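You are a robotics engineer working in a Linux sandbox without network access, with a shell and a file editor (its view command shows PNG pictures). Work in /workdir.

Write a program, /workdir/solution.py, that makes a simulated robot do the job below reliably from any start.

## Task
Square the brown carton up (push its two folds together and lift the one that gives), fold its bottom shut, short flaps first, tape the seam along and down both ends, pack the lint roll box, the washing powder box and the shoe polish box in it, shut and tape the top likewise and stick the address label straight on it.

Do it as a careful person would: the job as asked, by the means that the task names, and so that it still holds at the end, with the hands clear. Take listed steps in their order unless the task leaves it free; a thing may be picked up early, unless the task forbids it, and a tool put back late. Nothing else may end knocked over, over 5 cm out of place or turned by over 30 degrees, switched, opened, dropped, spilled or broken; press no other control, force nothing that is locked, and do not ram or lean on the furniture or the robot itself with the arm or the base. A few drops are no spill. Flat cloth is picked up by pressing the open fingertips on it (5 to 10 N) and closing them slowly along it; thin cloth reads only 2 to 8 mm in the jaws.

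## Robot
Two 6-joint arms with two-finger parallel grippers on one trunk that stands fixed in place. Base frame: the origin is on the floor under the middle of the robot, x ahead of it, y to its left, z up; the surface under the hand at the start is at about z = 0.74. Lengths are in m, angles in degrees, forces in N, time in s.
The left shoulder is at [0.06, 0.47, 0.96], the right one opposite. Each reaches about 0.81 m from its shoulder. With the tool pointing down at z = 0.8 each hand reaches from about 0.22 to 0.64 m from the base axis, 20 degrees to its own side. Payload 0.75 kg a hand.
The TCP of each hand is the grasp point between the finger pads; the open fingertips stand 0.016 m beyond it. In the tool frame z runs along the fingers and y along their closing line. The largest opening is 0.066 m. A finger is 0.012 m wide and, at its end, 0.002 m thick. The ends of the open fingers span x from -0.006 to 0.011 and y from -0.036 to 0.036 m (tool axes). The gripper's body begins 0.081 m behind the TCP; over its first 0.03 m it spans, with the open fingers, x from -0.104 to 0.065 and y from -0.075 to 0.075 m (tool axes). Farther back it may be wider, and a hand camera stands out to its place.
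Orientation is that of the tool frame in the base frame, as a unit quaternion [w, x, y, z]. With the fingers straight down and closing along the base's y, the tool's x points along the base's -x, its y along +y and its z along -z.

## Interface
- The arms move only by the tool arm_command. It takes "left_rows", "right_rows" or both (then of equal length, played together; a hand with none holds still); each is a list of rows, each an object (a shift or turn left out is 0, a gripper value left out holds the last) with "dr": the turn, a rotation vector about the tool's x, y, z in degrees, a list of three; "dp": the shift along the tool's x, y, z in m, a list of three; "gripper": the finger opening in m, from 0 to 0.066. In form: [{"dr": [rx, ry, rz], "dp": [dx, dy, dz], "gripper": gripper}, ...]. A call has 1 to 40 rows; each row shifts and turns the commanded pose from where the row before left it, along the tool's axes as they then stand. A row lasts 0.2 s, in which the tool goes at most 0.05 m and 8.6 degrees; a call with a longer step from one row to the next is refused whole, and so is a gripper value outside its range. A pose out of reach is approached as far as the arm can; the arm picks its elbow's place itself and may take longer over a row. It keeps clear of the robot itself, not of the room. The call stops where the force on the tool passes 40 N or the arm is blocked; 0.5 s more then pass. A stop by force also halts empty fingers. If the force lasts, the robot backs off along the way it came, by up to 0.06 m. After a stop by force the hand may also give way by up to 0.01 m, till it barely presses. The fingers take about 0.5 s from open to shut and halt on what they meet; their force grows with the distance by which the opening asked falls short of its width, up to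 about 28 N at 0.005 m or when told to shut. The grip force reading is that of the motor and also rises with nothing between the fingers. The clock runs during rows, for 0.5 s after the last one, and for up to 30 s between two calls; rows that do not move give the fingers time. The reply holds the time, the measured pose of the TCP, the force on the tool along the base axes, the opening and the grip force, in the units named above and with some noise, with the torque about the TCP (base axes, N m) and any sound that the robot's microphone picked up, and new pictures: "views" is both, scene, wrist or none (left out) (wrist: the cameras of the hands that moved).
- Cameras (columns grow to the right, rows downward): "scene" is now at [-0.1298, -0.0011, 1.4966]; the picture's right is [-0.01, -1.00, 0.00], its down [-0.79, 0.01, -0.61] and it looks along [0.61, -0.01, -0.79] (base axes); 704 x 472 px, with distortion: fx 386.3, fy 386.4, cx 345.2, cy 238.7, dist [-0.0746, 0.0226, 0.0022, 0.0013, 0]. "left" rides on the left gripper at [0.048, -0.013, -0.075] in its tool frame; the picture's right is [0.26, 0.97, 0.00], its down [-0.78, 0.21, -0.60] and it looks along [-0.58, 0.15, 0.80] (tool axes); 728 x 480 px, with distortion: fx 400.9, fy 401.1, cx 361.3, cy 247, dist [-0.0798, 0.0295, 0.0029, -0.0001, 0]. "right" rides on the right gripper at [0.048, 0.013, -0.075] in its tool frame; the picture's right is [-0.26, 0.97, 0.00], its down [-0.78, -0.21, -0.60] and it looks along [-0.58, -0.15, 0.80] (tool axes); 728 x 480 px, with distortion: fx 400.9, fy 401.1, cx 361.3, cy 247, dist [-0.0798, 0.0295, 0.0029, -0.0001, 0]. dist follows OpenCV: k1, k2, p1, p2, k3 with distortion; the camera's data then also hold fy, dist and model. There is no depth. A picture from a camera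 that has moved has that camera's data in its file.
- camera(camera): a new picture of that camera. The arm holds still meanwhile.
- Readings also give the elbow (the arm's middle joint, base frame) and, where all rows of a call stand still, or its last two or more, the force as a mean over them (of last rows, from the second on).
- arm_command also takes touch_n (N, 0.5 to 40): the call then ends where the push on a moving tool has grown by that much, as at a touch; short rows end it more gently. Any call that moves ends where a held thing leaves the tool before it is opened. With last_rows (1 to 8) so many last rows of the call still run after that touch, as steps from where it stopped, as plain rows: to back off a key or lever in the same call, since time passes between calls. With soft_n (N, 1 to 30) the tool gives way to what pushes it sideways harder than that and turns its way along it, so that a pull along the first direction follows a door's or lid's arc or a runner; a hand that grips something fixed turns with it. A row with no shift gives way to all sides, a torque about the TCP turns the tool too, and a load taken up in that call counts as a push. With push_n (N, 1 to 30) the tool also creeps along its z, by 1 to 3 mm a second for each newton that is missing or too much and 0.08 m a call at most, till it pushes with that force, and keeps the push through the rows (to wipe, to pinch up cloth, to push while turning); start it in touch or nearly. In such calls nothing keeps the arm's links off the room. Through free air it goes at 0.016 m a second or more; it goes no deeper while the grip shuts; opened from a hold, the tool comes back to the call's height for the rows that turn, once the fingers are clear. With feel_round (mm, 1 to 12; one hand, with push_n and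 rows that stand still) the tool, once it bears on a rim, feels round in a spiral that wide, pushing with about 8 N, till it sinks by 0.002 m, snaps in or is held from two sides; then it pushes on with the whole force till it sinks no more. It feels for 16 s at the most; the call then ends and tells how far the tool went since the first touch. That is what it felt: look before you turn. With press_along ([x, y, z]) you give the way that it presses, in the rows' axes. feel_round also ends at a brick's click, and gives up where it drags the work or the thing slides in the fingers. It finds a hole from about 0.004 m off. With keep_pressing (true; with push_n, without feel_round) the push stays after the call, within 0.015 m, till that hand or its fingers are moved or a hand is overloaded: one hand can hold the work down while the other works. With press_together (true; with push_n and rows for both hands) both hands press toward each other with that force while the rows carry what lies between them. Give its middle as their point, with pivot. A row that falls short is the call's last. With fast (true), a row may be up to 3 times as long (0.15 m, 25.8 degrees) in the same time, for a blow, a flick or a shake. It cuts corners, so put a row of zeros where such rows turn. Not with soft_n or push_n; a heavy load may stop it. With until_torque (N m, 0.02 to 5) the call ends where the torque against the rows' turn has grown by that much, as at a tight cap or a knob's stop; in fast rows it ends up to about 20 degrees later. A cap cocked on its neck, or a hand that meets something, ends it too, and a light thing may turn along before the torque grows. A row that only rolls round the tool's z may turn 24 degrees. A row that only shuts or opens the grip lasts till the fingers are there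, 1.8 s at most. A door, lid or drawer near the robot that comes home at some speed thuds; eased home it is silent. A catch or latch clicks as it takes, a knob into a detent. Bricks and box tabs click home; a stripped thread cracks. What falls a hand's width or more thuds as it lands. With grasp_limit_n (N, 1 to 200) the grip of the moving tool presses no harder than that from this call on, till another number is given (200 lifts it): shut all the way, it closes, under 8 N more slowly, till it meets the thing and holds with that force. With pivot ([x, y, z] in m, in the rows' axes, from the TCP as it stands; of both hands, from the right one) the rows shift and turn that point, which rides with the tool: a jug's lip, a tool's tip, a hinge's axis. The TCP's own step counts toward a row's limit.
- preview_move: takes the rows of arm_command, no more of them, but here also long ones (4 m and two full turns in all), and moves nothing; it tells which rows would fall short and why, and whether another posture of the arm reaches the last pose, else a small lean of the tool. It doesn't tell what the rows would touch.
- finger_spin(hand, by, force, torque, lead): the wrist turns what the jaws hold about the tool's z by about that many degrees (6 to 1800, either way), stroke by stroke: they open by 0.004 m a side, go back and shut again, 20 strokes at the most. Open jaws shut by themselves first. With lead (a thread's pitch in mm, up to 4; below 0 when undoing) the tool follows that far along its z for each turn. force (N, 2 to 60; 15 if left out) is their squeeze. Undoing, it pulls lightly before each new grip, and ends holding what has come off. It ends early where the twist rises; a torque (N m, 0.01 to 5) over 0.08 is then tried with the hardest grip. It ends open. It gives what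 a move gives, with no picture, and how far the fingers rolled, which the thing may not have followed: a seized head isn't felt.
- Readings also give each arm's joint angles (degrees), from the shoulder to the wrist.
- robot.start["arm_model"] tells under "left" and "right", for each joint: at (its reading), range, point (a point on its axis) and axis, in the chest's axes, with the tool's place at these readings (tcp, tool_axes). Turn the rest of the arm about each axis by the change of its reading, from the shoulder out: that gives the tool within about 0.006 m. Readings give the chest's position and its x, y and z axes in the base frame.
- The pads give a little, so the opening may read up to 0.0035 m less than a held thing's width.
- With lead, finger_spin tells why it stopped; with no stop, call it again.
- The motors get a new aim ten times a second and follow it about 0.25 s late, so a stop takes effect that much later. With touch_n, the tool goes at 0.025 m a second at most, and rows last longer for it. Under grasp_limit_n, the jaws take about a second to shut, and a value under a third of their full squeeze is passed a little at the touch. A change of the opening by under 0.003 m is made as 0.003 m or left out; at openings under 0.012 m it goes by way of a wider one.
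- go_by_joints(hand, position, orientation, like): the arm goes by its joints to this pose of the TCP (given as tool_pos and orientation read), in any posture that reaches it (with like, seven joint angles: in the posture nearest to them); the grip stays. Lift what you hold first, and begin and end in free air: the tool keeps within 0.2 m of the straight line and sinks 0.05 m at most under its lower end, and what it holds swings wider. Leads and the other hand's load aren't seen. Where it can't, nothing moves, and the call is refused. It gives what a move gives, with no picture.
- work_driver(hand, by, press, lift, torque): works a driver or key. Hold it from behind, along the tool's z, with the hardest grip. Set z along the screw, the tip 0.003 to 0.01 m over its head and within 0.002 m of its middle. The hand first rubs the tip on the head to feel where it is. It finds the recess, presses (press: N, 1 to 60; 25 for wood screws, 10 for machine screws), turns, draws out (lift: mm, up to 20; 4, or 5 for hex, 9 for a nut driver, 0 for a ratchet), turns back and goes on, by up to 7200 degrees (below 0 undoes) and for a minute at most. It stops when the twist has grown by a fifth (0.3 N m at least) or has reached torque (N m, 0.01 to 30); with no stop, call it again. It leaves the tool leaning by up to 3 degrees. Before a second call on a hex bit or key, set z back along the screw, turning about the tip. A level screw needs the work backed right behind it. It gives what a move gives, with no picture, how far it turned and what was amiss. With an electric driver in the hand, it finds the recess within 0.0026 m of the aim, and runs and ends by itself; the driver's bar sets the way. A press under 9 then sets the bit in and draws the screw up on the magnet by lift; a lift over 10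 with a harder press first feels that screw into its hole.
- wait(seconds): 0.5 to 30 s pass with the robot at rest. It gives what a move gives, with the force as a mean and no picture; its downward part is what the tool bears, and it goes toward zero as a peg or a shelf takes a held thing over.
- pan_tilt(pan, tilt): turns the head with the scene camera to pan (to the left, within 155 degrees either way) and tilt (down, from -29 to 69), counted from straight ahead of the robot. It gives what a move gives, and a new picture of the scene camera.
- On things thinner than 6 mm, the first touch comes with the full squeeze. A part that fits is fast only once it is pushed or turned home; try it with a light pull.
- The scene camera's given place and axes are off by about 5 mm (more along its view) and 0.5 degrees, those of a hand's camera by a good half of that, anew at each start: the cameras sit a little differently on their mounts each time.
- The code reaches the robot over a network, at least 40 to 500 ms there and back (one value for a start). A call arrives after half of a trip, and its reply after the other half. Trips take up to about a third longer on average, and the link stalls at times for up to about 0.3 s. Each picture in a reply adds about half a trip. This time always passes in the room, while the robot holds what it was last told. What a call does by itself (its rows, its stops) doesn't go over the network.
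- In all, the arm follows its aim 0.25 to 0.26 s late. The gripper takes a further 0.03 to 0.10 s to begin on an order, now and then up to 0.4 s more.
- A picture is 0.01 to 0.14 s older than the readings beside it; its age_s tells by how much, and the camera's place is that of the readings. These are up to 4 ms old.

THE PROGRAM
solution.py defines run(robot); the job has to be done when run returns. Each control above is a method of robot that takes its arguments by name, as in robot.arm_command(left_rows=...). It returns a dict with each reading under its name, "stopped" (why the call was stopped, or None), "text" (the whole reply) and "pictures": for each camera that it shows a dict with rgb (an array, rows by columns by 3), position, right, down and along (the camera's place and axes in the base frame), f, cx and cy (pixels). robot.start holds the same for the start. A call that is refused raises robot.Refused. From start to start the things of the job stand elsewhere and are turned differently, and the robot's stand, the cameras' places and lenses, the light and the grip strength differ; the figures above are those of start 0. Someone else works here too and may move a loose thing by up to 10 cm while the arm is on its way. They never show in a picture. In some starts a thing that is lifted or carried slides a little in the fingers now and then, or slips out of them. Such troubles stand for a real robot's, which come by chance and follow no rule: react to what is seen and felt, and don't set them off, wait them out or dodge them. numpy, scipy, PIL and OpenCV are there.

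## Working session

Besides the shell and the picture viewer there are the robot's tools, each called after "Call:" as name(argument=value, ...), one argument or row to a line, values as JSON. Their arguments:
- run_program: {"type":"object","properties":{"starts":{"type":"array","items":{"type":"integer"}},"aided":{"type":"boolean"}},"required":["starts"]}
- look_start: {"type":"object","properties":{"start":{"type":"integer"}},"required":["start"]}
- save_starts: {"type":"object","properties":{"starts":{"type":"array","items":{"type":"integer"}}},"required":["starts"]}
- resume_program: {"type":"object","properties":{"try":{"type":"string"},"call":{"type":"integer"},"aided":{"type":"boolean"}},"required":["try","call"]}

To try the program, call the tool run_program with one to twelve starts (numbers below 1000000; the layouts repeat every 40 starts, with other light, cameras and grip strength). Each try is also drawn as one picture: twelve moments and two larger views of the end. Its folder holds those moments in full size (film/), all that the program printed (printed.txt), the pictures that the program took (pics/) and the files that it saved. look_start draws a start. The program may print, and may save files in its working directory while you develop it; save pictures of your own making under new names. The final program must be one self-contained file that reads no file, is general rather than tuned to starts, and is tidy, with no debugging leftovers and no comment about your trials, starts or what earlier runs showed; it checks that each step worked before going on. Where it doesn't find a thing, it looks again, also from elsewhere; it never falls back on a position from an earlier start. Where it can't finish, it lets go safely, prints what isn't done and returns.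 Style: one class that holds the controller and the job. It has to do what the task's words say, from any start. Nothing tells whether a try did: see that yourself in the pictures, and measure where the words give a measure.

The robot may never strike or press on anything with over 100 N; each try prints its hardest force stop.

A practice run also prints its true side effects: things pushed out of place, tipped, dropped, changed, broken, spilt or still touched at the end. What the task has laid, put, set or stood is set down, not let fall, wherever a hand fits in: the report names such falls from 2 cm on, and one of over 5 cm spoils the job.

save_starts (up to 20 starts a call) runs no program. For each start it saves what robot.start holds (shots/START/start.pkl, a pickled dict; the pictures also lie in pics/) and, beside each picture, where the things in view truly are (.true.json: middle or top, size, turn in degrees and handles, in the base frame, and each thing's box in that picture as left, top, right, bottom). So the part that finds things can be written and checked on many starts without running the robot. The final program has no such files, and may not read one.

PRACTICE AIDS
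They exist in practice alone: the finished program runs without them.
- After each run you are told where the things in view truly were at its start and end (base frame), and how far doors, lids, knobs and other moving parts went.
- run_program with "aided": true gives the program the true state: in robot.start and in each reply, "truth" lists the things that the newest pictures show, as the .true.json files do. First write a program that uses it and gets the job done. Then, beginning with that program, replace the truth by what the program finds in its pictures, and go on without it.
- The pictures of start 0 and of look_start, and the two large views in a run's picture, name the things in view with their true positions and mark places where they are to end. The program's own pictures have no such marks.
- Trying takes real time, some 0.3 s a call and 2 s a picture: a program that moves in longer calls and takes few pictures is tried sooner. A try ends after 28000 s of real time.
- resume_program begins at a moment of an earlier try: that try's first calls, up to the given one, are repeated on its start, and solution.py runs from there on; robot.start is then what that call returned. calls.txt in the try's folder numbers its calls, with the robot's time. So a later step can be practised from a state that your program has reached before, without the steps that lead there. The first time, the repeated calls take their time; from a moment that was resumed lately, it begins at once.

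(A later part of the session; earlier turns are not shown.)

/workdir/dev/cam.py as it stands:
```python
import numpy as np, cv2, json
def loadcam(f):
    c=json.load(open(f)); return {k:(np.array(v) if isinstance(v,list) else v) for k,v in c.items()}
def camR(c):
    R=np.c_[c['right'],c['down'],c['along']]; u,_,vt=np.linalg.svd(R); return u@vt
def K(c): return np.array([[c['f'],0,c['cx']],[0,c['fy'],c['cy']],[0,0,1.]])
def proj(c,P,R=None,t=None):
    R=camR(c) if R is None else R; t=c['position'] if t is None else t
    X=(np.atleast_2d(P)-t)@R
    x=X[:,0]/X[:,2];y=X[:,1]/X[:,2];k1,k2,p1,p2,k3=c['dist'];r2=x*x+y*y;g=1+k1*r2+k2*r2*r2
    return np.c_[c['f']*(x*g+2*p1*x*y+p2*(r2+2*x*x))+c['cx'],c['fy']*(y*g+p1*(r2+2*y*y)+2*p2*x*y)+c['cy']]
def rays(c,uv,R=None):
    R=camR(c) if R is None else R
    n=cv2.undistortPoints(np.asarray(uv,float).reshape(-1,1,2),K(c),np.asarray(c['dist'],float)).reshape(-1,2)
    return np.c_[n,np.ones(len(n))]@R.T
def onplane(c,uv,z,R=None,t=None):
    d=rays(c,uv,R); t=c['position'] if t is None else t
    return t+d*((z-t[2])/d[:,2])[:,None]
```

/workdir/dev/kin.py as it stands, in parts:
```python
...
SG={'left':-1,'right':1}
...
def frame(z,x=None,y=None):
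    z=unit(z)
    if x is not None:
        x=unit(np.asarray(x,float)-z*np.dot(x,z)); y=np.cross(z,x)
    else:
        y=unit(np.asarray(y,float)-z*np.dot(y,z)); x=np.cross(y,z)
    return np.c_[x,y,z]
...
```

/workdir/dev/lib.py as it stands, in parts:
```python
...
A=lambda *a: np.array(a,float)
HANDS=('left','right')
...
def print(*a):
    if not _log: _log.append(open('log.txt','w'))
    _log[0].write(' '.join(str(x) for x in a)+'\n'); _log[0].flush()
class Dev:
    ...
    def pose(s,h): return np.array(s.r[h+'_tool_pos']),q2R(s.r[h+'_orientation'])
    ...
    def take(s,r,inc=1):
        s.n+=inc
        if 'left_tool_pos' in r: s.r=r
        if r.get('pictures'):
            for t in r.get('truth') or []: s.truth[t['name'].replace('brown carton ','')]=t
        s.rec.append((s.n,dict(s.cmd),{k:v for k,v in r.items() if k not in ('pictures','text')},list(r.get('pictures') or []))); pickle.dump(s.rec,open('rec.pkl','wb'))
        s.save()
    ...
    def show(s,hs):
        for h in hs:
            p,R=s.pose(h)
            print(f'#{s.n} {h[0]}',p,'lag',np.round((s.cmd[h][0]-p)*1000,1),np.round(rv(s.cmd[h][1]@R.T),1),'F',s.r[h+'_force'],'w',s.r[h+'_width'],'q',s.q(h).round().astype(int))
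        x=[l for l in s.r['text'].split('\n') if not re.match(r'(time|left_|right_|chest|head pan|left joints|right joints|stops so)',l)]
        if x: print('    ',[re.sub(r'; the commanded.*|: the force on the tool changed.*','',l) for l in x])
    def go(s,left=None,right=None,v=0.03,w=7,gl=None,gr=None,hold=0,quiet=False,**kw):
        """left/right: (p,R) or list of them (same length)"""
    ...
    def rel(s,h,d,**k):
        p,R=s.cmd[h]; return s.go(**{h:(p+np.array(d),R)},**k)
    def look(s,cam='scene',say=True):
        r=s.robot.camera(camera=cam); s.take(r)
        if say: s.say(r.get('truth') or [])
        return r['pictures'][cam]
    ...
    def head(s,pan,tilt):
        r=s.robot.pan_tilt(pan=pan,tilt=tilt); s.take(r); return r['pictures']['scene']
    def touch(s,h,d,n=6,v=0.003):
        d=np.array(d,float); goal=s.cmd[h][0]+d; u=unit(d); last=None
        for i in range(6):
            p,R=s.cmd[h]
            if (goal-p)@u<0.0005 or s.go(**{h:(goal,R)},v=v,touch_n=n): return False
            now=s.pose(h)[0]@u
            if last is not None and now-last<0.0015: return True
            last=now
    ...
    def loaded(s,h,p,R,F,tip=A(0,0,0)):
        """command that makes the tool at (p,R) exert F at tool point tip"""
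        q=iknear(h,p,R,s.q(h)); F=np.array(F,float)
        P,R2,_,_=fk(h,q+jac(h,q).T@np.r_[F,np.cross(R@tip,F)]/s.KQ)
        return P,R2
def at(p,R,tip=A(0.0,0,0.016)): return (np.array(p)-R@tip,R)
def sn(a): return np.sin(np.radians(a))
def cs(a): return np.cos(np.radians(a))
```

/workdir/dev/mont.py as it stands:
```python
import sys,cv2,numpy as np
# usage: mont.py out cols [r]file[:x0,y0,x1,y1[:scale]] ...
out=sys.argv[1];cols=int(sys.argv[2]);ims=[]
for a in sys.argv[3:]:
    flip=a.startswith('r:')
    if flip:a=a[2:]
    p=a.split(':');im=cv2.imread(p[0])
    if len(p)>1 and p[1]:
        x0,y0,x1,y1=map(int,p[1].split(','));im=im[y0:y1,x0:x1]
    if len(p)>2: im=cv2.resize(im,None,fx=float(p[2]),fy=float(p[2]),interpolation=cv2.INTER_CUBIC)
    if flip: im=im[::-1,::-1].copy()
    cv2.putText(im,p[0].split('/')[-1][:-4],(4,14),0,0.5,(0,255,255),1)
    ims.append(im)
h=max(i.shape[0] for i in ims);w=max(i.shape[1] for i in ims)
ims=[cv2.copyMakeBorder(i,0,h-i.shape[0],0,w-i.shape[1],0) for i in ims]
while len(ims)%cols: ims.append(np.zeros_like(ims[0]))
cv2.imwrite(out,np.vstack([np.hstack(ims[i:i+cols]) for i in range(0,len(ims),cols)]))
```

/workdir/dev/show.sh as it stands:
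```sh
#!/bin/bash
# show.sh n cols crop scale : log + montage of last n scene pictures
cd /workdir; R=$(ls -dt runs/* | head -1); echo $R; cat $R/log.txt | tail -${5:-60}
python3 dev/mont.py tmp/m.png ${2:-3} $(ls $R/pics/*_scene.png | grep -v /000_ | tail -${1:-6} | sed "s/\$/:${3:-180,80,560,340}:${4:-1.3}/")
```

```bash
cd /workdir; dev/show.sh 6
```

```text
runs/012_start0
[0.4088 0.1114 0.7454] [ 0.4066 -0.2565  0.753 ] [2.54, 21.76, 3.97] [4.0, -21.9, -3.87]
#24 T KB=0.0 KT=0.0 Kw=175.0 brown carton:[0.408, 0.004, 0.742] y-90.0 t0 fB=0.0 fT=0.0 inside:[0.364, 0.005, 0.818] y-90.0 tNone lB=0.0 lT=0.0 lw=5.0 rB=-0.0
[0.409  0.1111 0.7454] [ 0.4065 -0.2558  0.763 ] [2.9, 20.01, 1.3] [2.98, -19.94, -2.6]
#26 T KB=0.0 KT=0.0 Kw=171.2 brown carton:[0.409, 0.004, 0.742] y-90.0 t0 fB=0.0 fT=0.0 inside:[0.364, 0.004, 0.819] y-90.0 tNone lB=0.0 lT=0.0 lw=8.7 rB=-0.0
[0.4091 0.1105 0.7455] [ 0.406 -0.255  0.771] [2.31, 18.75, 0.71] [1.75, -18.99, -2.25]
#28 T KB=0.0 KT=0.0 Kw=167.9 brown carton:[0.408, 0.003, 0.742] y-91.0 t0 fB=0.0 fT=0.0 inside:[0.364, 0.004, 0.819] y-91.0 tNone lB=0.0 lT=0.0 lw=12.1 rB=-0.0
[0.4091 0.1104 0.7455] [ 0.4048 -0.2528  0.78  ] [2.13, 18.04, 0.62] [0.21, -19.22, -0.98]
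#30 T KB=0.0 KT=0.0 Kw=164.4 brown carton:[0.408, 0.003, 0.742] y-91.0 t0 fB=0.0 fT=0.0 inside:[0.363, 0.004, 0.819] y-91.0 tNone lB=0.0 lT=0.0 lw=15.6 rB=-0.0
[0.4091 0.1104 0.7455] [ 0.4048 -0.2502  0.7887] [1.82, 18.86, 0.89] [0.28, -19.23, 0.16]
#32 T KB=0.0 KT=0.0 Kw=160.9 brown carton:[0.408, 0.003, 0.742] y-91.0 t0 fB=0.0 fT=0.0 inside:[0.363, 0.004, 0.819] y-91.0 tNone lB=0.0 lT=0.0 lw=19.2 rB=-0.0
[0.4092 0.1102 0.7456] [ 0.4046 -0.2468  0.7966] [2.12, 18.21, 0.75] [0.44, -18.98, -0.24]
#34 T KB=0.0 KT=0.0 Kw=157.5 brown carton:[0.408, 0.003, 0.742] y-91.0 t0 fB=0.0 fT=0.0 inside:[0.363, 0.003, 0.819] y-91.0 tNone lB=0.0 lT=0.0 lw=22.5 rB=-0.0
[0.4087 0.109  0.7458] [ 0.4037 -0.2479  0.8002] [1.63, 18.81, 0.21] [0.85, -19.78, -4.13]
#36 T KB=0.0 KT=0.0 Kw=158.0 brown carton:[0.407, 0.001, 0.743] y-91.0 t1 fB=0.0 fT=0.0 inside:[0.363, 0.003, 0.82] y-91.0 tNone lB=0.0 lT=0.0 lw=22.0 rB=-0.0
```

View /workdir/tmp/m.png

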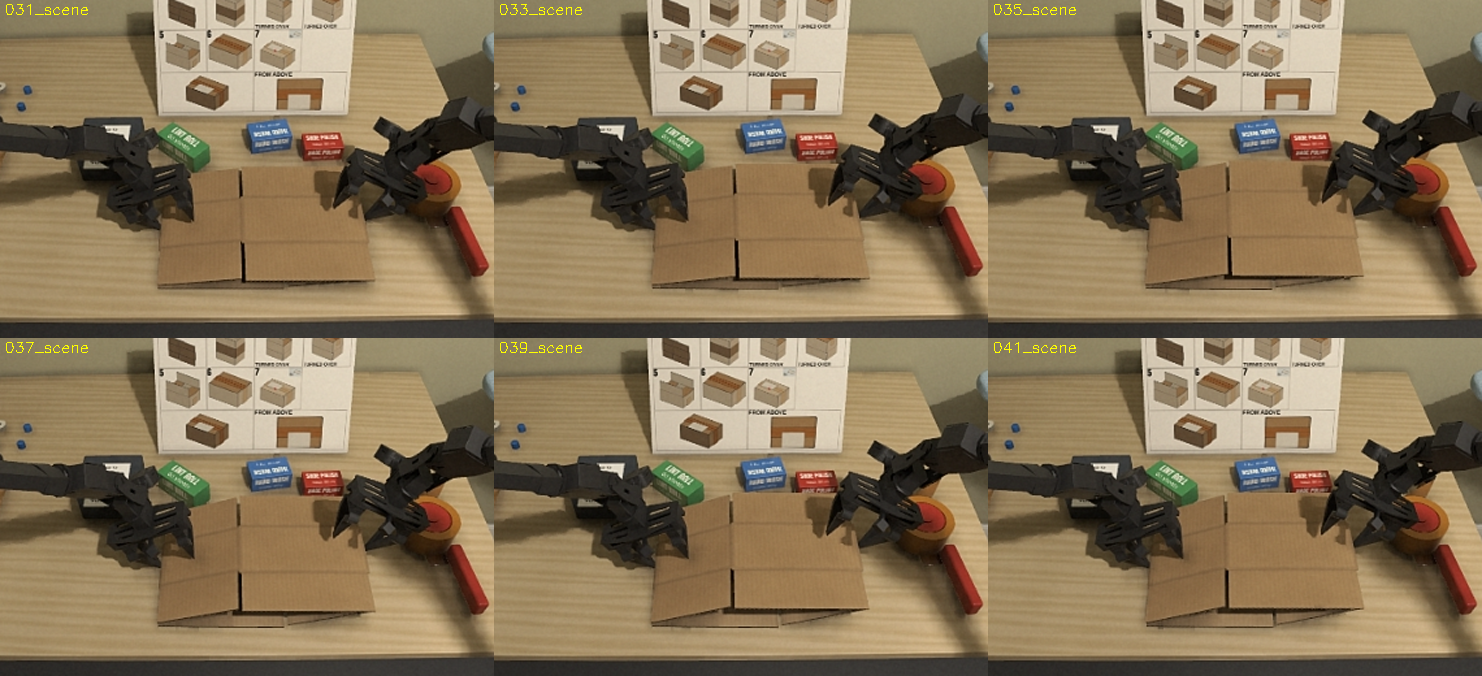

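```bash
cd /workdir; cat > solution.py <<'E'
import sys; sys.path.insert(0,'/workdir/dev')
from lib import *
def run(robot):
    d=Dev(robot)
    d.head(0,52)
    x=0.395; T=0.74
    R={'right':frame(A(0,sn(25),-cs(25)),x=-X),'left':frame(A(0,-sn(43),-cs(43)),x=-X)}
    tip={'right':A(0.0025,0.002,0.016),'left':A(0.0025,-0.002,0.016)}
    y={'left':0.135,'right':-0.275}
    for z in (0.9,0.76): d.go(**{h:at([x,y[h],z],R[h],tip[h]) for h in HANDS},gl=0.0,gr=0.0,quiet=True)
    z0={}
    tp=lambda h:d.pose(h)[0]+d.pose(h)[1]@tip[h]
    for h in HANDS:
        d.touch(h,[0,0,-0.045]); z0[h]=tp(h)[2]
    print(z0)
    goal={'left':A(x,0.118,z0['left']+0.001),'right':A(x,-0.258,z0['right']+0.007)}
    off={h:A(0,0,0) for h in HANDS}
    def servo(F,n=2,a=0):
        for i in range(n):
            d.go(**{h:d.loaded(h,*at(goal[h]+off[h],R[h],tip[h]),F*A(0,SG[h]*cs(a),-SG[h]*sn(a)),tip[h]) for h in HANDS},v=0.005,hold=2,quiet=True)
            for h in HANDS:
                e=goal[h]-tp(h); print(F,h,'err',np.round(e*1000,1),d.r.get(h+'_mean force'))
                if a==0: off[h]+=e*A(.7,0,.7)
    servo(0,3); d.look()
    goal['left'][1]=0.114;goal['right'][1]=-0.254
    for F in (8,18): servo(F)
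    d.look()
    c=goal['right']+A(0,0.15,-0.005)
    for th,F in ((6,18),(12,18),(20,15),(30,12),(40,10),(50,10),(60,10),(70,10),(80,10),(90,10),(96,10)):
        goal['right']=c+0.15*A(0,-cs(th),sn(th)); servo(F,1,np.degrees(np.arctan2(.15*sn(th),.22+.15*cs(th)))); d.look()
    d.rel('right',[0,-0.04,0.04]); d.look()
    robot.wait(seconds=10); d.n+=1; d.look()
E
```

```text
(no output)
```

Call:
run_program(
  starts=[0],
  aided=true,
)

```text
start 0: the program ran to its end; ended at 60 s after 42 calls; force stops 0; side effects: none; picture: runs/013_start0/film.png
truly, at the start (base frame, m): brown carton middle [0.405, 0.005, 0.742], turned -90.0 degrees; lint roll box middle [0.595, 0.079, 0.763], turned 138.0 degrees; brown carton inside top [0.36, 0.005, 0.818], turned -90.0 degrees; washing powder box middle [0.629, -0.098, 0.76], turned 10.0 degrees; shoe polish box middle [0.6, -0.205, 0.758], turned -177.0 degrees; address label middle [0.55, 0.22, 0.815], turned -90.0 degrees; brown carton back bottom flap middle [0.316, -0.145, 0.751], turned to 0.0 degrees (shut 90.0, open 0.0); brown carton back wall middle [0.405, -0.145, 0.751], turned to 178.0 degrees (shut 90.0, open 0.0); brown carton left bottom flap middle [0.32, 0.04, 0.748], turned to 0.0 degrees (shut 90.0, open 0.0); brown carton front bottom flap middle [0.316, 0.005, 0.742], turned to 0.0 degrees (shut 90.0, open 0.0); brown carton back top flap middle [0.494, -0.145, 0.751], turned to 0.0 degrees (shut 90.0, open 0.0); brown carton left wall middle [0.405, 0.04, 0.748], turned to 2.0 degrees (shut 90.0, open 0.0); brown carton left top flap middle [0.49, 0.04, 0.748], turned to 0.0 degrees (shut 90.0, open 0.0); brown carton front top flap middle [0.494, 0.005, 0.742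], turned to 0.0 degrees (shut 90.0, open 0.0); label feeder middle [0.576, 0.22, 0.777], turned -90.0 degrees; red tape gun middle [0.444, -0.403, 0.769], turned 5.0 degrees
truly, at the end (base frame, m): brown carton middle [0.418, 0.023, 0.742], turned -94.0 degrees; lint roll box middle [0.599, 0.079, 0.763], turned 140.0 degrees; brown carton inside top [0.373, 0.026, 0.818], turned -94.0 degrees; washing powder box middle [0.629, -0.098, 0.76], turned 10.0 degrees; shoe polish box middle [0.6, -0.205, 0.758], turned -177.0 degrees; address label middle [0.55, 0.22, 0.815], turned -90.0 degrees; brown carton left wall middle [0.421, 0.058, 0.748], turned to 2.0 degrees (shut 90.0, open 0.0); brown carton left bottom flap middle [0.336, 0.064, 0.748], turned to 0.0 degrees (shut 90.0, open 0.0); brown carton left top flap middle [0.505, 0.051, 0.748], turned to 0.0 degrees (shut 90.0, open 0.0); brown carton front bottom flap middle [0.329, 0.029, 0.742], turned to 0.0 degrees (shut 90.0, open 0.0); brown carton front top flap middle [0.507, 0.016, 0.742], turned to 0.0 degrees (shut 90.0, open 0.0); brown carton back wall middle [0.407, -0.127, 0.751], turned to 178.0 degrees (shut 90.0, open 0.0); brown carton back bottom flap middle [0.318, -0.12, 0.751], turned to 0.0 degrees (shut 90.0, open 0.0); brown carton back top flap middle [0.495, -0.133, 0.751], turned to 0.0 degrees (shut 90.0, open 0.0); label feeder middle [0.576, 0.22, 0.777], turned -90.0 degrees; red tape gun middle [0.444, -0.403, 0.769], turned 5.0 degrees
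truly, parts that move: brown carton back bottom flap turns from 90 (shut) to 0 (open) degrees: 0 at the start, 0 to 0 on the way, 0 at the end; brown carton back wall turns from 90 (shut) to 0 (open) degrees: 178 at the start, 178 to 178 on the way, 178 at the end; brown carton left bottom flap turns from 90 (shut) to 0 (open) degrees: 0 at the start, 0 to 0 on the way, 0 at the end; brown carton front bottom flap turns from 90 (shut) to 0 (open) degrees: 0 at the start, 0 to 0 on the way, 0 at the end; brown carton back top flap turns from 90 (shut) to 0 (open) degrees: 0 at the start, 0 to 0 on the way, 0 at the end; brown carton left wall turns from 90 (shut) to 0 (open) degrees: 2 at the start, 2 to 2 on the way, 2 at the end; brown carton left top flap turns from 90 (shut) to 0 (open) degrees: 0 at the start, 0 to 0 on the way, 0 at the end; brown carton front top flap turns from 90 (shut) to 0 (open) degrees: 0 at the start, 0 to 0 on the way, 0 at the end
```

```bash
cd /workdir; dev/show.sh 12 4 180,80,560,340 1.0 70 | sed 's/KB=.*Kw=[0-9.]* //; s/fB=.*lw/lw/'
```

```text
runs/013_start0
#4 l [0.3969 0.1471 0.7576] lag [0.6 0.3 0. ] [-0.   1.1  1.2] F [-0.9, 0.6, 2.4] w 0.0 q [ 29  38 111  81  37 -43]
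     ['stopped in row 7 (left hand)']
#5 l [0.3974 0.1473 0.7571] lag [0.1 0.1 0. ] [0.1 1.5 1.6] F [-1.6, 2.5, 3.8] w 0.0 q [ 29  38 111  81  37 -44]
     ['stopped in row 4 (left hand)']
#6 r [ 0.3988 -0.2813  0.7506] lag [-1.3 -2.3  0. ] [-1.   0.2  0.2] F [-2.9, -3.2, 6.4] w 0.0 q [ 17  30 120  51  33 -28]
     ['stopped in row 12 (right hand)']
#7 r [ 0.3988 -0.2813  0.7506] lag [-1.3 -2.3  0. ] [-1.   0.2  0.3] F [-1.4, -0.9, 5.4] w 0.0 q [ 17  30 120  51  33 -28]
     ['stopped in row 3 (right hand)']
{'left': np.float64(0.7467109852174383), 'right': np.float64(0.7370909752639074)}
0 left err [ 1.  -1.5 -3.5] [-3.1, 2.25, 2.57]
0 right err [ 2.3 -1.3  5.1] [-0.97, -0.28, -1.71]
0 left err [ 1.  -1.4 -1.1] [-3.49, 2.33, 2.65]
0 right err [ 1.3 -0.7  4.8] [-0.41, 0.13, -3.65]
0 left err [ 0.2 -1.  -0.6] [-3.42, 2.48, 2.62]
0 right err [ 0.4 -1.3  1.3] [-0.63, -0.3, -4.29]
#11 T brown carton:[0.405, 0.005, 0.742] y-90.0 t0 lw=2.0
8 left err [ 9.9 13.9 -4.2] [-4.07, 2.71, 2.23]
8 right err [  4.3 -13.5  -2.4] [-0.72, 0.06, -3.71]
8 left err [ 6.1 16.8 -1.8] [-5.4, 3.87, 4.46]
8 right err [  0.9 -14.3  -3.8] [-2.04, -1.54, -2.1]
18 left err [15.7 34.3 -5.2] [-3.75, 2.62, 2.58]
18 right err [  8.1 -34.9  -7.6] [-2.16, -1.09, 0.51]
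18 left err [ 8.7 39.6 -3. ] [-5.35, 3.48, 4.76]
18 right err [  1.7 -37.7  -6.6] [-3.45, -1.79, 2.61]
#16 T brown carton:[0.411, 0.023, 0.742] y-92.0 t0 lw=2.0
18 left err [ 4.1 42.4 -3. ] [-5.56, 3.56, 5.82]
18 right err [  3.  -36.3   4.4] [-1.78, -0.61, -1.27]
#18 T brown carton:[0.414, 0.02, 0.742] y-93.0 t0 lw=2.0
18 left err [ 3.4 42.6 -3.1] [-5.55, 2.94, 4.33]
18 right err [  4.9 -34.4   9.4] [0.06, 0.11, -3.98]
#20 T brown carton:[0.414, 0.02, 0.742] y-93.0 t0 lw=2.0
15 left err [-1.4 38.7 -3.1] [-4.02, 1.12, 3.26]
15 right err [  3.  -29.2  12.2] [0.0, -0.04, -4.01]
#22 T brown carton:[0.416, 0.021, 0.742] y-94.0 t0 lw=2.0
12 left err [-7.8 33.4 -2.8] [-4.73, 0.57, 3.91]
12 right err [ -0.2 -21.   13.6] [-0.07, -0.29, -4.07]
#24 T brown carton:[0.417, 0.022, 0.742] y-94.0 t0 lw=2.0
10 left err [-14.7  28.4  -2.8] [-1.92, 0.18, 4.45]
10 right err [ -0.9 -15.9  15. ] [0.17, 0.28, -4.12]
#26 T brown carton:[0.418, 0.022, 0.742] y-94.0 t0 lw=2.0
10 left err [-14.7  28.4  -2.8] [-0.92, -0.97, 3.0]
10 right err [ -0.4 -16.1  15.6] [0.04, -0.03, -3.58]
#28 T brown carton:[0.418, 0.022, 0.742] y-94.0 t0 lw=2.0
10 left err [-14.7  28.3  -2.8] [-1.6, -0.56, 2.67]
10 right err [ -0.5 -14.9  16. ] [-0.14, -0.13, -2.98]
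#30 T brown carton:[0.418, 0.022, 0.742] y-94.0 t0 lw=2.0
10 left err [-14.8  27.9  -2.8] [-0.86, -0.68, 2.63]
10 right err [ -1.4 -14.8  10.2] [-2.73, -2.12, -0.9]
#32 T brown carton:[0.418, 0.023, 0.742] y-94.0 t0 lw=2.0
10 left err [-18.2  25.3  -3. ] [-0.2, 0.03, 1.79]
10 right err [ -0.2 -13.4   8. ] [-4.19, -2.88, 0.38]
#34 T brown carton:[0.418, 0.023, 0.742] y-94.0 t0 lw=2.0
10 left err [-19.2  24.4  -2.8] [1.06, -0.46, 0.47]
10 right err [  0.3 -12.8   8.7] [-4.47, -3.53, -0.45]
#36 T brown carton:[0.418, 0.023, 0.742] y-94.0 t0 lw=2.0
10 left err [-19.2  24.4  -2.8] [-0.26, -0.03, 0.49]
10 right err [  0.1 -11.7   9.7] [-4.59, -3.87, -0.1]
#38 T brown carton:[0.418, 0.023, 0.742] y-94.0 t0 lw=2.0
#39 r [ 0.4002 -0.122   0.9234] lag [-5.1 -0.1  7.6] [-0.2 -0.1  0.4] F [5.0, 3.4, -1.5] w 0.0 q [37 20 93 26 55 23]
#40 T brown carton:[0.418, 0.023, 0.742] y-94.0 t0 lw=2.0
#42 T brown carton:[0.418, 0.023, 0.742] y-94.0 t0 lw=2.0
```

View /workdir/tmp/m.png

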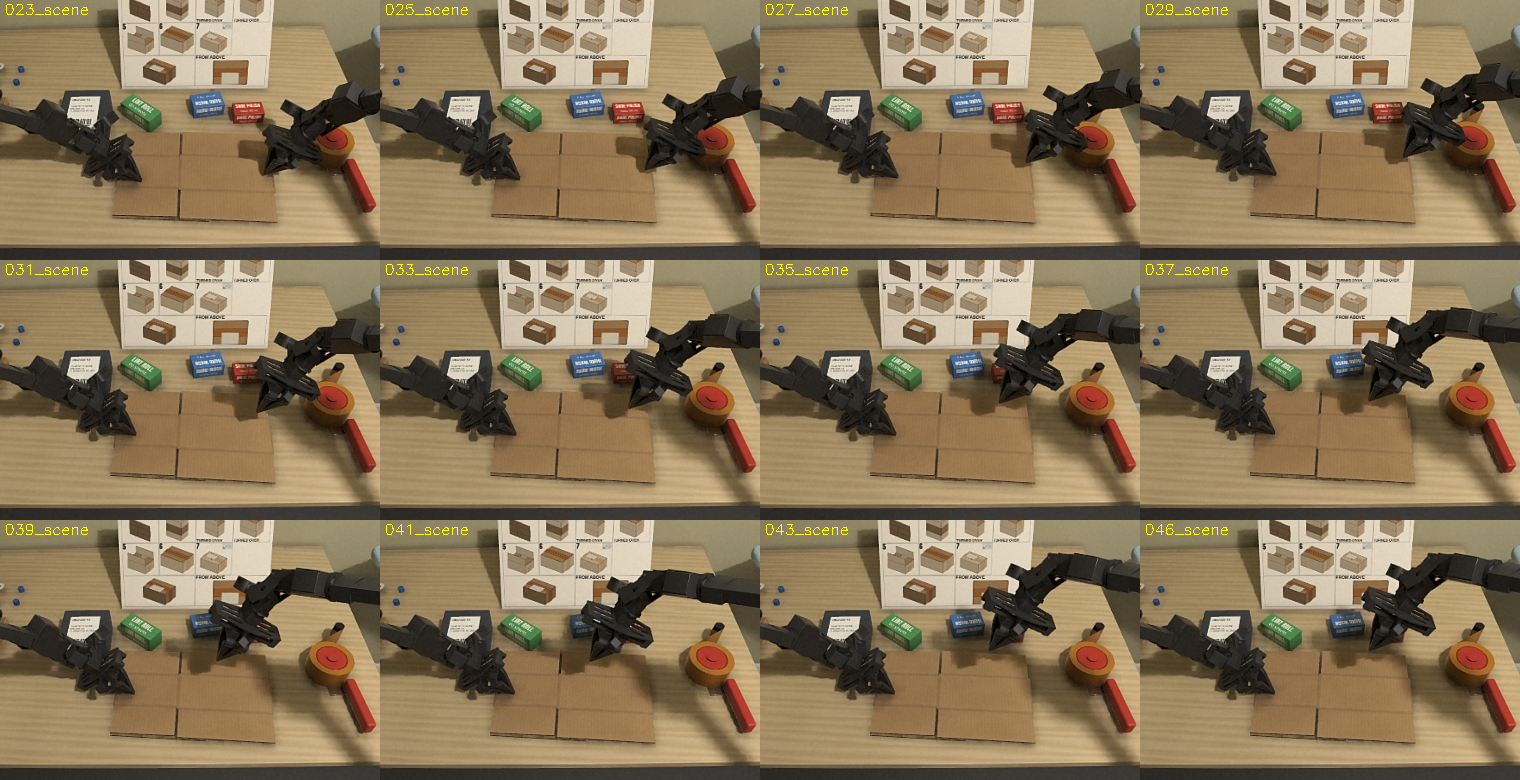

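```bash
cd /workdir; python3 - <<'E'
import json
t=json.load(open('shots/0/pics/000_scene.true.json'))
T=t if isinstance(t,list) else t.get('things',t)
for x in T: print({k:v for k,v in x.items() if k!='box'}) if x['name'] in ('brown carton','red tape gun','address label','label feeder','lint roll box') else 0
E
cat > dev/lay.py <<'E'
import json,numpy as np,cv2,glob
def things(n):
    o={}
    for c in ('left','right','scene'):
        t=json.load(open(f'/workdir/shots/{n}/pics/000_{c}.true.json'))
        for x in (t if isinstance(t,list) else t['things']): o[x['name']]=x
    return o
def R2(a): a=np.radians(a); return np.array([[np.cos(a),-np.sin(a)],[np.sin(a),np.cos(a)]])
def rect(c,s,yaw): return np.array(c[:2])+np.array([[1,1],[1,-1],[-1,-1],[-1,1]])*np.array(s[:2])/2@R2(yaw).T
if __name__=='__main__':
    S=190; im=np.full((5*150,8*230,3),255,np.uint8)
    for n in range(40):
        o=things(n); ox,oy=(n%8)*230+115,(n//8)*150+148
        px=lambda P:np.round(np.c_[ox-P[:,1]*S,oy-P[:,0]*S]).astype(np.int32)
        cv2.polylines(im,[px(np.array([[0,-.6],[0,.6],[.77,.6],[.77,-.6]]))],True,(200,200,200))
        for x in (.2,.4,.6): cv2.polylines(im,[px(np.array([[x,-.6],[x,.6]]))],False,(225,225,225))
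        cv2.polylines(im,[px(np.array([[0,0],[.77,0]]))],False,(225,225,225))
        c=o['brown carton']; C=np.array(c['centre'][:2])+R2(c['yaw'])@[0.075,0]
        cv2.polylines(im,[px(rect(C,[.37,.25],c['yaw']))],True,(0,100,160),1)
        for k,col in (('lint roll box',(0,160,0)),('washing powder box',(255,0,0)),('shoe polish box',(0,0,255)),('label feeder',(0,0,0)),('address label',(120,120,120)),('red tape gun',(0,140,255))):
            if k in o: cv2.polylines(im,[px(rect(o[k]['centre'],o[k]['size'],o[k]['yaw']))],True,col,1)
        cv2.putText(im,str(n),(ox-110,oy-5),0,.45,(0,0,0))
    cv2.imwrite('/workdir/tmp/lay.png',im)
E
python3 dev/lay.py
```

```text
{'name': 'brown carton', 'centre': [0.405, 0.005, 0.742], 'size': [0.22, 0.101, 0.004], 'yaw': -90.0, 'tilt': 0, 'foot_top_z': [0.74, 0.743]}
{'name': 'lint roll box', 'centre': [0.595, 0.079, 0.763], 'size': [0.047, 0.105, 0.047], 'yaw': 138.0, 'tilt': 0, 'foot_top_z': [0.74, 0.787]}
{'name': 'address label', 'centre': [0.55, 0.22, 0.815], 'size': [0.076, 0.114, 0.0], 'yaw': -90.0, 'tilt': 0, 'foot_top_z': [0.814, 0.816]}
{'name': 'label feeder', 'centre': [0.576, 0.22, 0.777], 'size': [0.12, 0.118, 0.075], 'yaw': -90.0, 'tilt': 0, 'foot_top_z': [0.74, 0.815]}
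{'name': 'red tape gun', 'centre': [0.444, -0.403, 0.769], 'size': [0.307, 0.125, 0.058], 'yaw': 5.0, 'tilt': 0, 'foot_top_z': [0.74, 0.798], 'handles': [[0.352, -0.428, 0.769]]}Traceback (most recent call last):
  File "/workdir/dev/lay.py", line 18, in <module>
    c=o['brown carton']; C=np.array(c['centre'][:2])+R2(c['yaw'])@[0.075,0]
      ~^^^^^^^^^^^^^^^^
KeyError: 'brown carton'
```

View /workdir/tmp/lay.png

```text
The path /workdir/tmp/lay.png does not exist. Please provide a valid path.
```

```bash
cd /workdir; python3 - <<'E'
import re
s=open('dev/lay.py').read()
s=s.replace("c=o['brown carton']; C=np.array(c['centre'][:2])+R2(c['yaw'])@[0.075,0]","c=o['brown carton inside']; C=np.array(c['top'][:2])+R2(c['yaw'])@[0.075,0.045]")
open('dev/lay.py','w').write(s)
E
python3 dev/lay.py
```

```text
(no output)
```

View /workdir/tmp/lay.png

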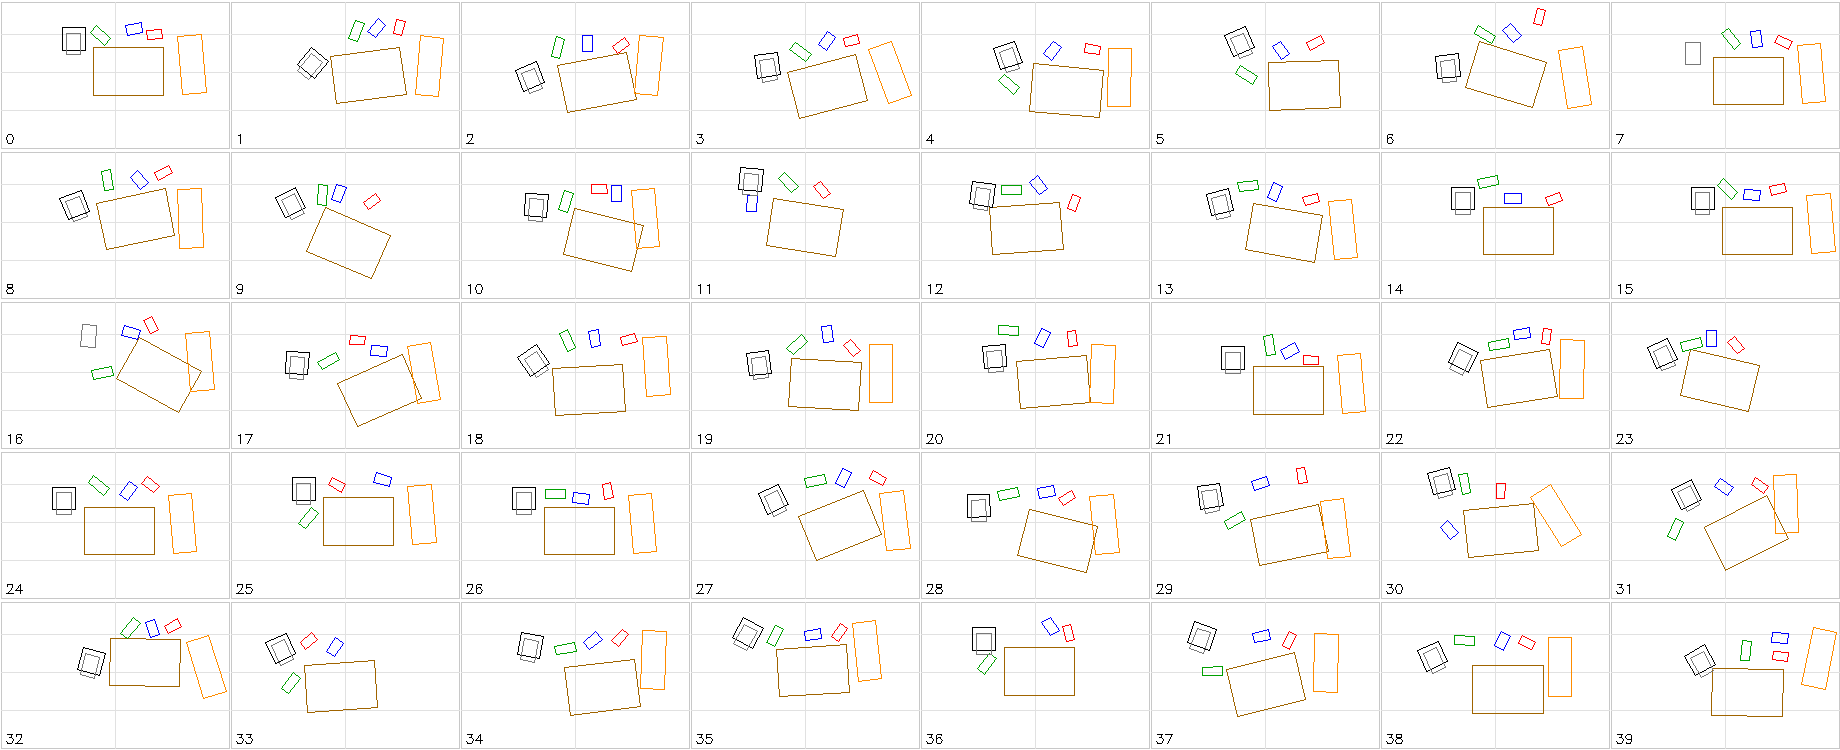

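```bash
cd /workdir; python3 dev/mont.py tmp/m.png 3 $(for n in 9 17 28 32 6 4; do echo shots/$n/pics/000_scene.png:0,0,704,472:0.8; done); ls runs/013_start0/film
```

```text
00_0s.png
01_7s.png
02_17s.png
03_24s.png
04_28s.png
05_32s.png
06_34s.png
07_39s.png
08_44s.png
09_48s.png
10_60s.png
11_60s.png
```

View /workdir/tmp/m.png

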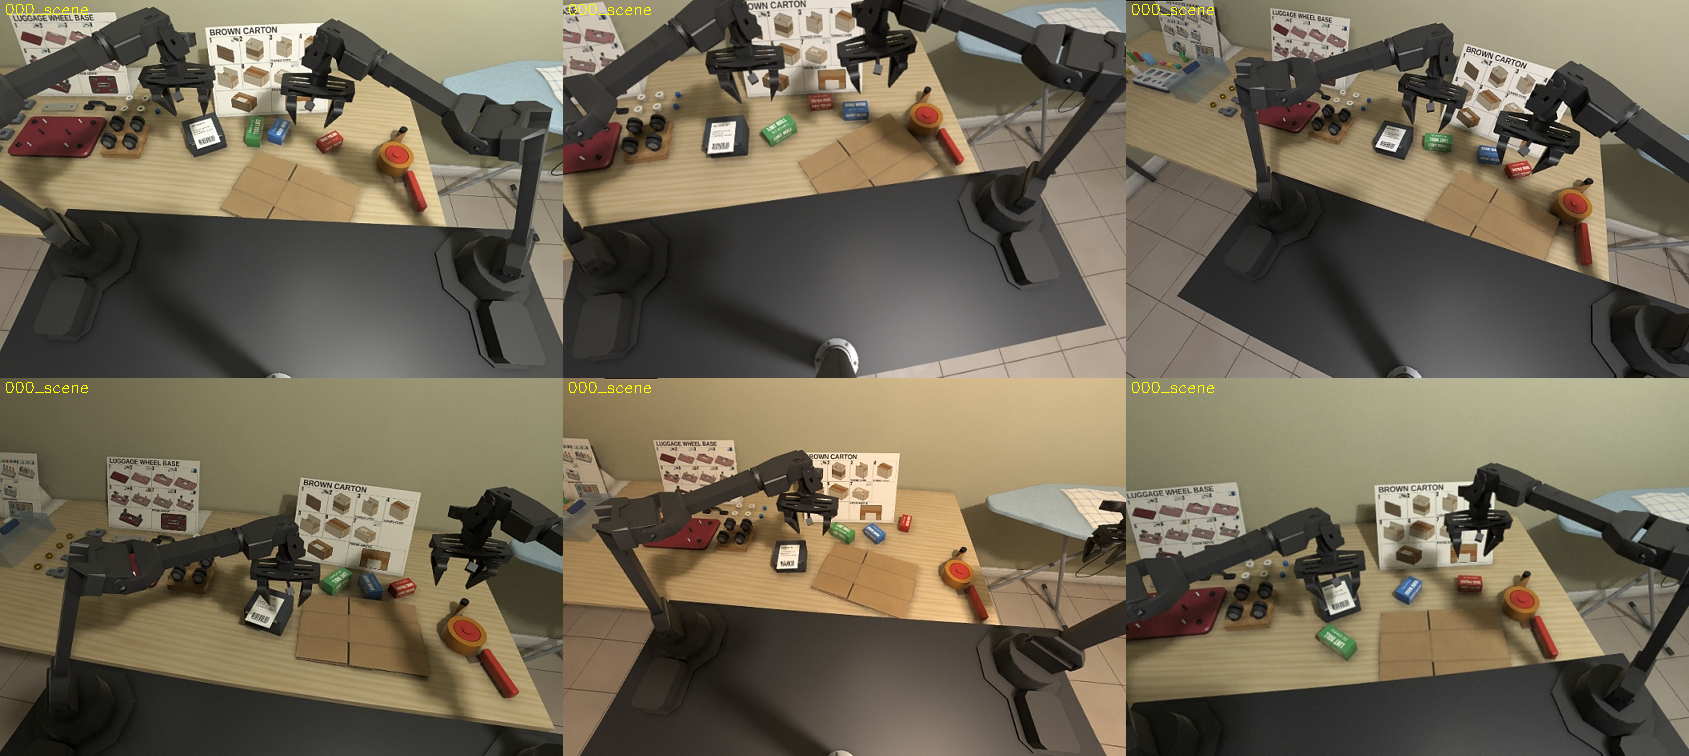

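View /workdir/runs/013_start0/film.png

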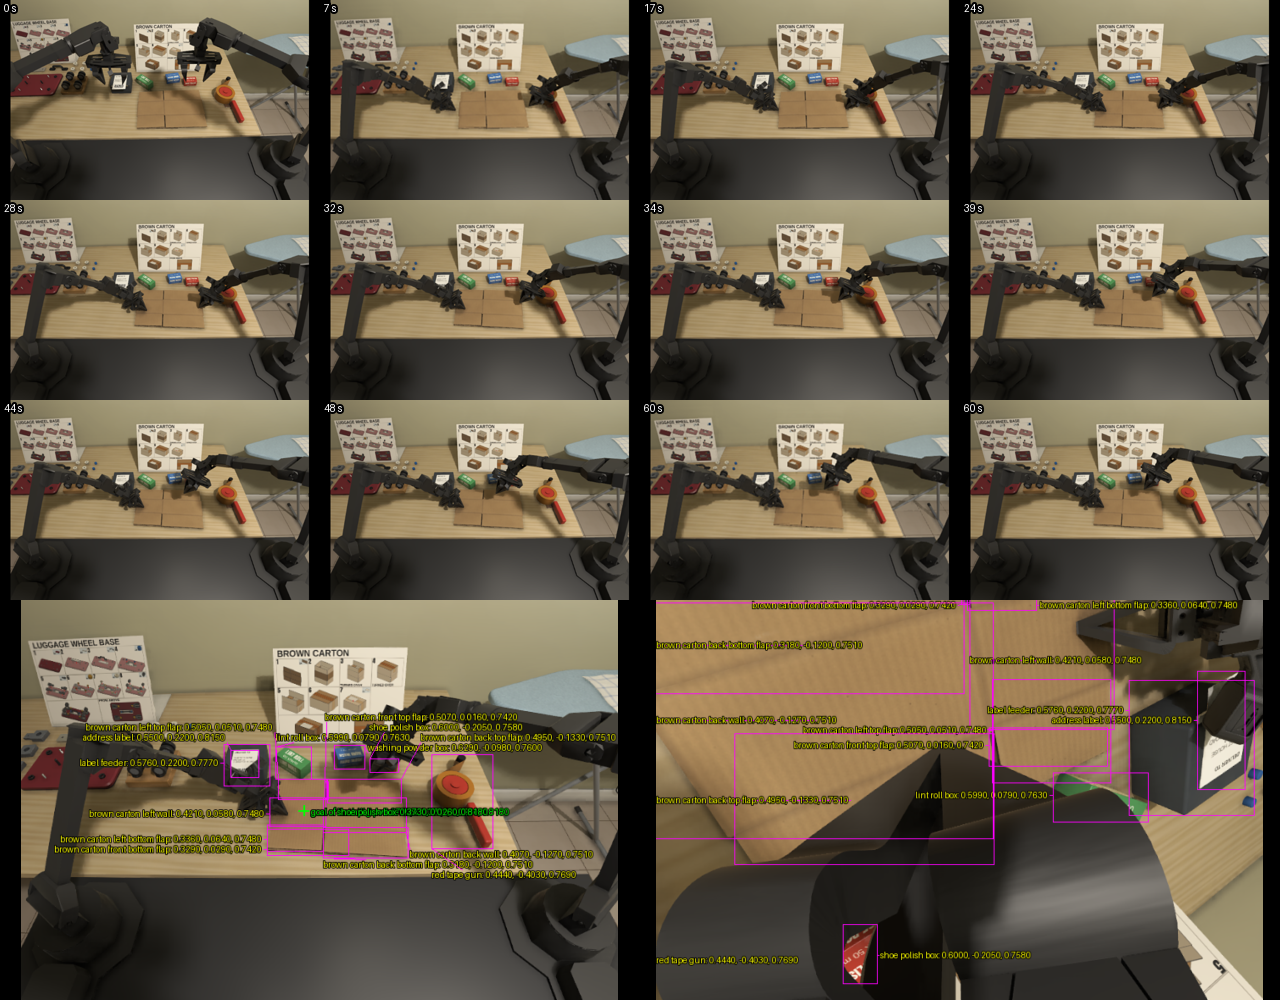

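```bash
cd /workdir; cat > solution.py <<'E'
import sys; sys.path.insert(0,'/workdir/dev')
from lib import *
def run(robot):
    d=Dev(robot)
    d.head(0,52)
    x=0.38; T=0.74
    R={'right':frame(A(0,sn(20),-cs(20)),x=-X),'left':frame(A(0,-sn(40),-cs(40)),x=-X)}
    tip={'right':A(0.0025,-0.033,0.016),'left':A(0.0025,-0.002,0.016)}
    y={'left':0.130,'right':-0.270}
    for z in (0.9,0.76): d.go(**{h:at([x,y[h],z],R[h],tip[h]) for h in HANDS},gl=0.0,gr=0.066,quiet=True)
    z0={}
    tp=lambda h:d.pose(h)[0]+d.pose(h)[1]@tip[h]
    for h in HANDS:
        d.touch(h,[0,0,-0.045]); z0[h]=tp(h)[2]
    print(z0)
    goal={'left':A(x,0.116,z0['left']),'right':A(x,-0.258,z0['right']+0.008)}
    off={h:A(0,0,0) for h in HANDS}
    def servo(F,n=2,a=0,say=True):
        for i in range(n):
            d.go(**{h:d.loaded(h,*at(goal[h]+off[h],R[h],tip[h]),F*A(0,SG[h]*cs(a),-sn(a)*(h=='right'))-Z*6*(h=='left'),tip[h]) for h in HANDS},v=0.005,hold=2,quiet=True)
            for h in HANDS:
                e=goal[h]-tp(h)
                if i==n-1: print(F,h,'err',np.round(e*1000,1),d.r.get(h+'_mean force'))
                if a==0: off[h]+=e*A(.7,0,.7*(h=='right'))
    servo(0,3); d.look()
    goal['left'][1]=0.114;goal['right'][1]=-0.254
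    for F in (4,10,18): servo(F,1)
    d.look()
    c=goal['right']+A(0,0.15,-0.005)
    for th,F in ((6,18),(12,18),(20,15),(30,12),(45,10),(60,10),(75,10),(85,10),(92,10)):
        goal['right']=c+0.15*A(0,-cs(th),sn(th)); servo(F,1,np.degrees(np.arctan2(.15*sn(th),.22+.15*cs(th)))); d.look()
    d.rel('right',[0,-0.06,0.04]); d.look()
    d.take(robot.wait(seconds=10)); d.look()
E
cat > dev/show.sh <<'E'
#!/bin/bash
# show.sh n cols crop scale tail : log + montage of last n scene pictures
cd /workdir; R=$(ls -dt runs/* | head -1); echo $R; cat $R/log.txt | tail -${5:-60} | sed -E 's/[fKlr][BT]=-?0\.[0-4] ?//g; s/inside:\[[^]]*\] y[-0-9.]* tNone //; s/brown carton:/C/'
python3 dev/mont.py tmp/m.png ${2:-3} $(ls $R/pics/*_scene.png | grep -v /000_ | tail -${1:-6} | sed "s/\$/:${3:-180,80,560,340}:${4:-1.3}/")
E
```

```text
(no output)
```

Call:
run_program(
  starts=[0],
  aided=true,
)

```text
start 0: the program ran to its end; ended at 55 s after 37 calls; force stops 0; side effects: none; picture: runs/014_start0/film.png
truly, at the start (base frame, m): brown carton middle [0.405, 0.005, 0.742], turned -90.0 degrees; lint roll box middle [0.595, 0.079, 0.763], turned 138.0 degrees; brown carton inside top [0.36, 0.005, 0.818], turned -90.0 degrees; washing powder box middle [0.629, -0.098, 0.76], turned 10.0 degrees; shoe polish box middle [0.6, -0.205, 0.758], turned -177.0 degrees; address label middle [0.55, 0.22, 0.815], turned -90.0 degrees; brown carton back bottom flap middle [0.316, -0.145, 0.751], turned to 0.0 degrees (shut 90.0, open 0.0); brown carton back wall middle [0.405, -0.145, 0.751], turned to 178.0 degrees (shut 90.0, open 0.0); brown carton left bottom flap middle [0.32, 0.04, 0.748], turned to 0.0 degrees (shut 90.0, open 0.0); brown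 carton front bottom flap middle [0.316, 0.005, 0.742], turned to 0.0 degrees (shut 90.0, open 0.0); brown carton back top flap middle [0.494, -0.145, 0.751], turned to 0.0 degrees (shut 90.0, open 0.0); brown carton left wall middle [0.405, 0.04, 0.748], turned to 2.0 degrees (shut 90.0, open 0.0); brown carton left top flap middle [0.49, 0.04, 0.748], turned to 0.0 degrees (shut 90.0, open 0.0); brown carton front top flap middle [0.494, 0.005, 0.742], turned to 0.0 degrees (shut 90.0, open 0.0); label feeder middle [0.576, 0.22, 0.777], turned -90.0 degrees; red tape gun middle [0.444, -0.403, 0.769], turned 5.0 degrees
truly, at the end (base frame, m): brown carton middle [0.404, 0.002, 0.742], turned -92.0 degrees; lint roll box middle [0.595, 0.079, 0.763], turned 138.0 degrees; brown carton inside top [0.359, 0.004, 0.818], turned -92.0 degrees; washing powder box middle [0.629, -0.098, 0.76], turned 10.0 degrees; shoe polish box middle [0.6, -0.205, 0.758], turned -177.0 degrees; address label middle [0.55, 0.22, 0.815], turned -90.0 degrees; brown carton left wall middle [0.406, 0.055, 0.792], turned to 38.1 degrees (shut 90.0, open 0.0); brown carton left bottom flap middle [0.321, 0.058, 0.792], turned to 0.0 degrees (shut 90.0, open 0.0); brown carton back wall middle [0.399, -0.115, 0.838], turned to 141.9 degrees (shut 90.0, open 0.0); brown carton back bottom flap middle [0.31, -0.111, 0.838], turned to 0.0 degrees (shut 90.0, open 0.0); brown carton left top flap middle [0.491, 0.051, 0.792], turned to -0.0 degrees (shut 90.0, open 0.0); brown carton front bottom flap middle [0.315, 0.006, 0.742], turned to 0.1 degrees (shut 90.0, open 0.0); brown carton back top flap middle [0.488, -0.119, 0.838], turned to 0.0 degrees (shut 90.0, open 0.0); brown carton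 front top flap middle [0.493, -0.001, 0.742], turned to 0.1 degrees (shut 90.0, open 0.0); brown carton right bottom flap middle [0.312, -0.164, 0.788], turned to -0.0 degrees (shut 90.0, open 0.0); label feeder middle [0.576, 0.22, 0.777], turned -90.0 degrees
truly, parts that move: brown carton back bottom flap turns from 90 (shut) to 0 (open) degrees: 0 at the start, 0 to 0 on the way, 0 at the end; brown carton back wall turns from 90 (shut) to 0 (open) degrees: 178 at the start, 84.5 to 178 on the way, 141.9 at the end; brown carton left bottom flap turns from 90 (shut) to 0 (open) degrees: 0 at the start, 0 to 0 on the way, 0 at the end; brown carton front bottom flap turns from 90 (shut) to 0 (open) degrees: 0 at the start, 0 to 0.1 on the way, 0.1 at the end; brown carton back top flap turns from 90 (shut) to 0 (open) degrees: 0 at the start, 0 to 0 on the way, 0 at the end; brown carton left wall turns from 90 (shut) to 0 (open) degrees: 2 at the start, 2 to 95.5 on the way, 38.1 at the end; brown carton left top flap turns from 90 (shut) to 0 (open) degrees: 0 at the start, 0 to 0 on the way, -0 at the end; brown carton front top flap turns from 90 (shut) to 0 (open) degrees: 0 at the start, 0 to 0.1 on the way, 0.1 at the end
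```

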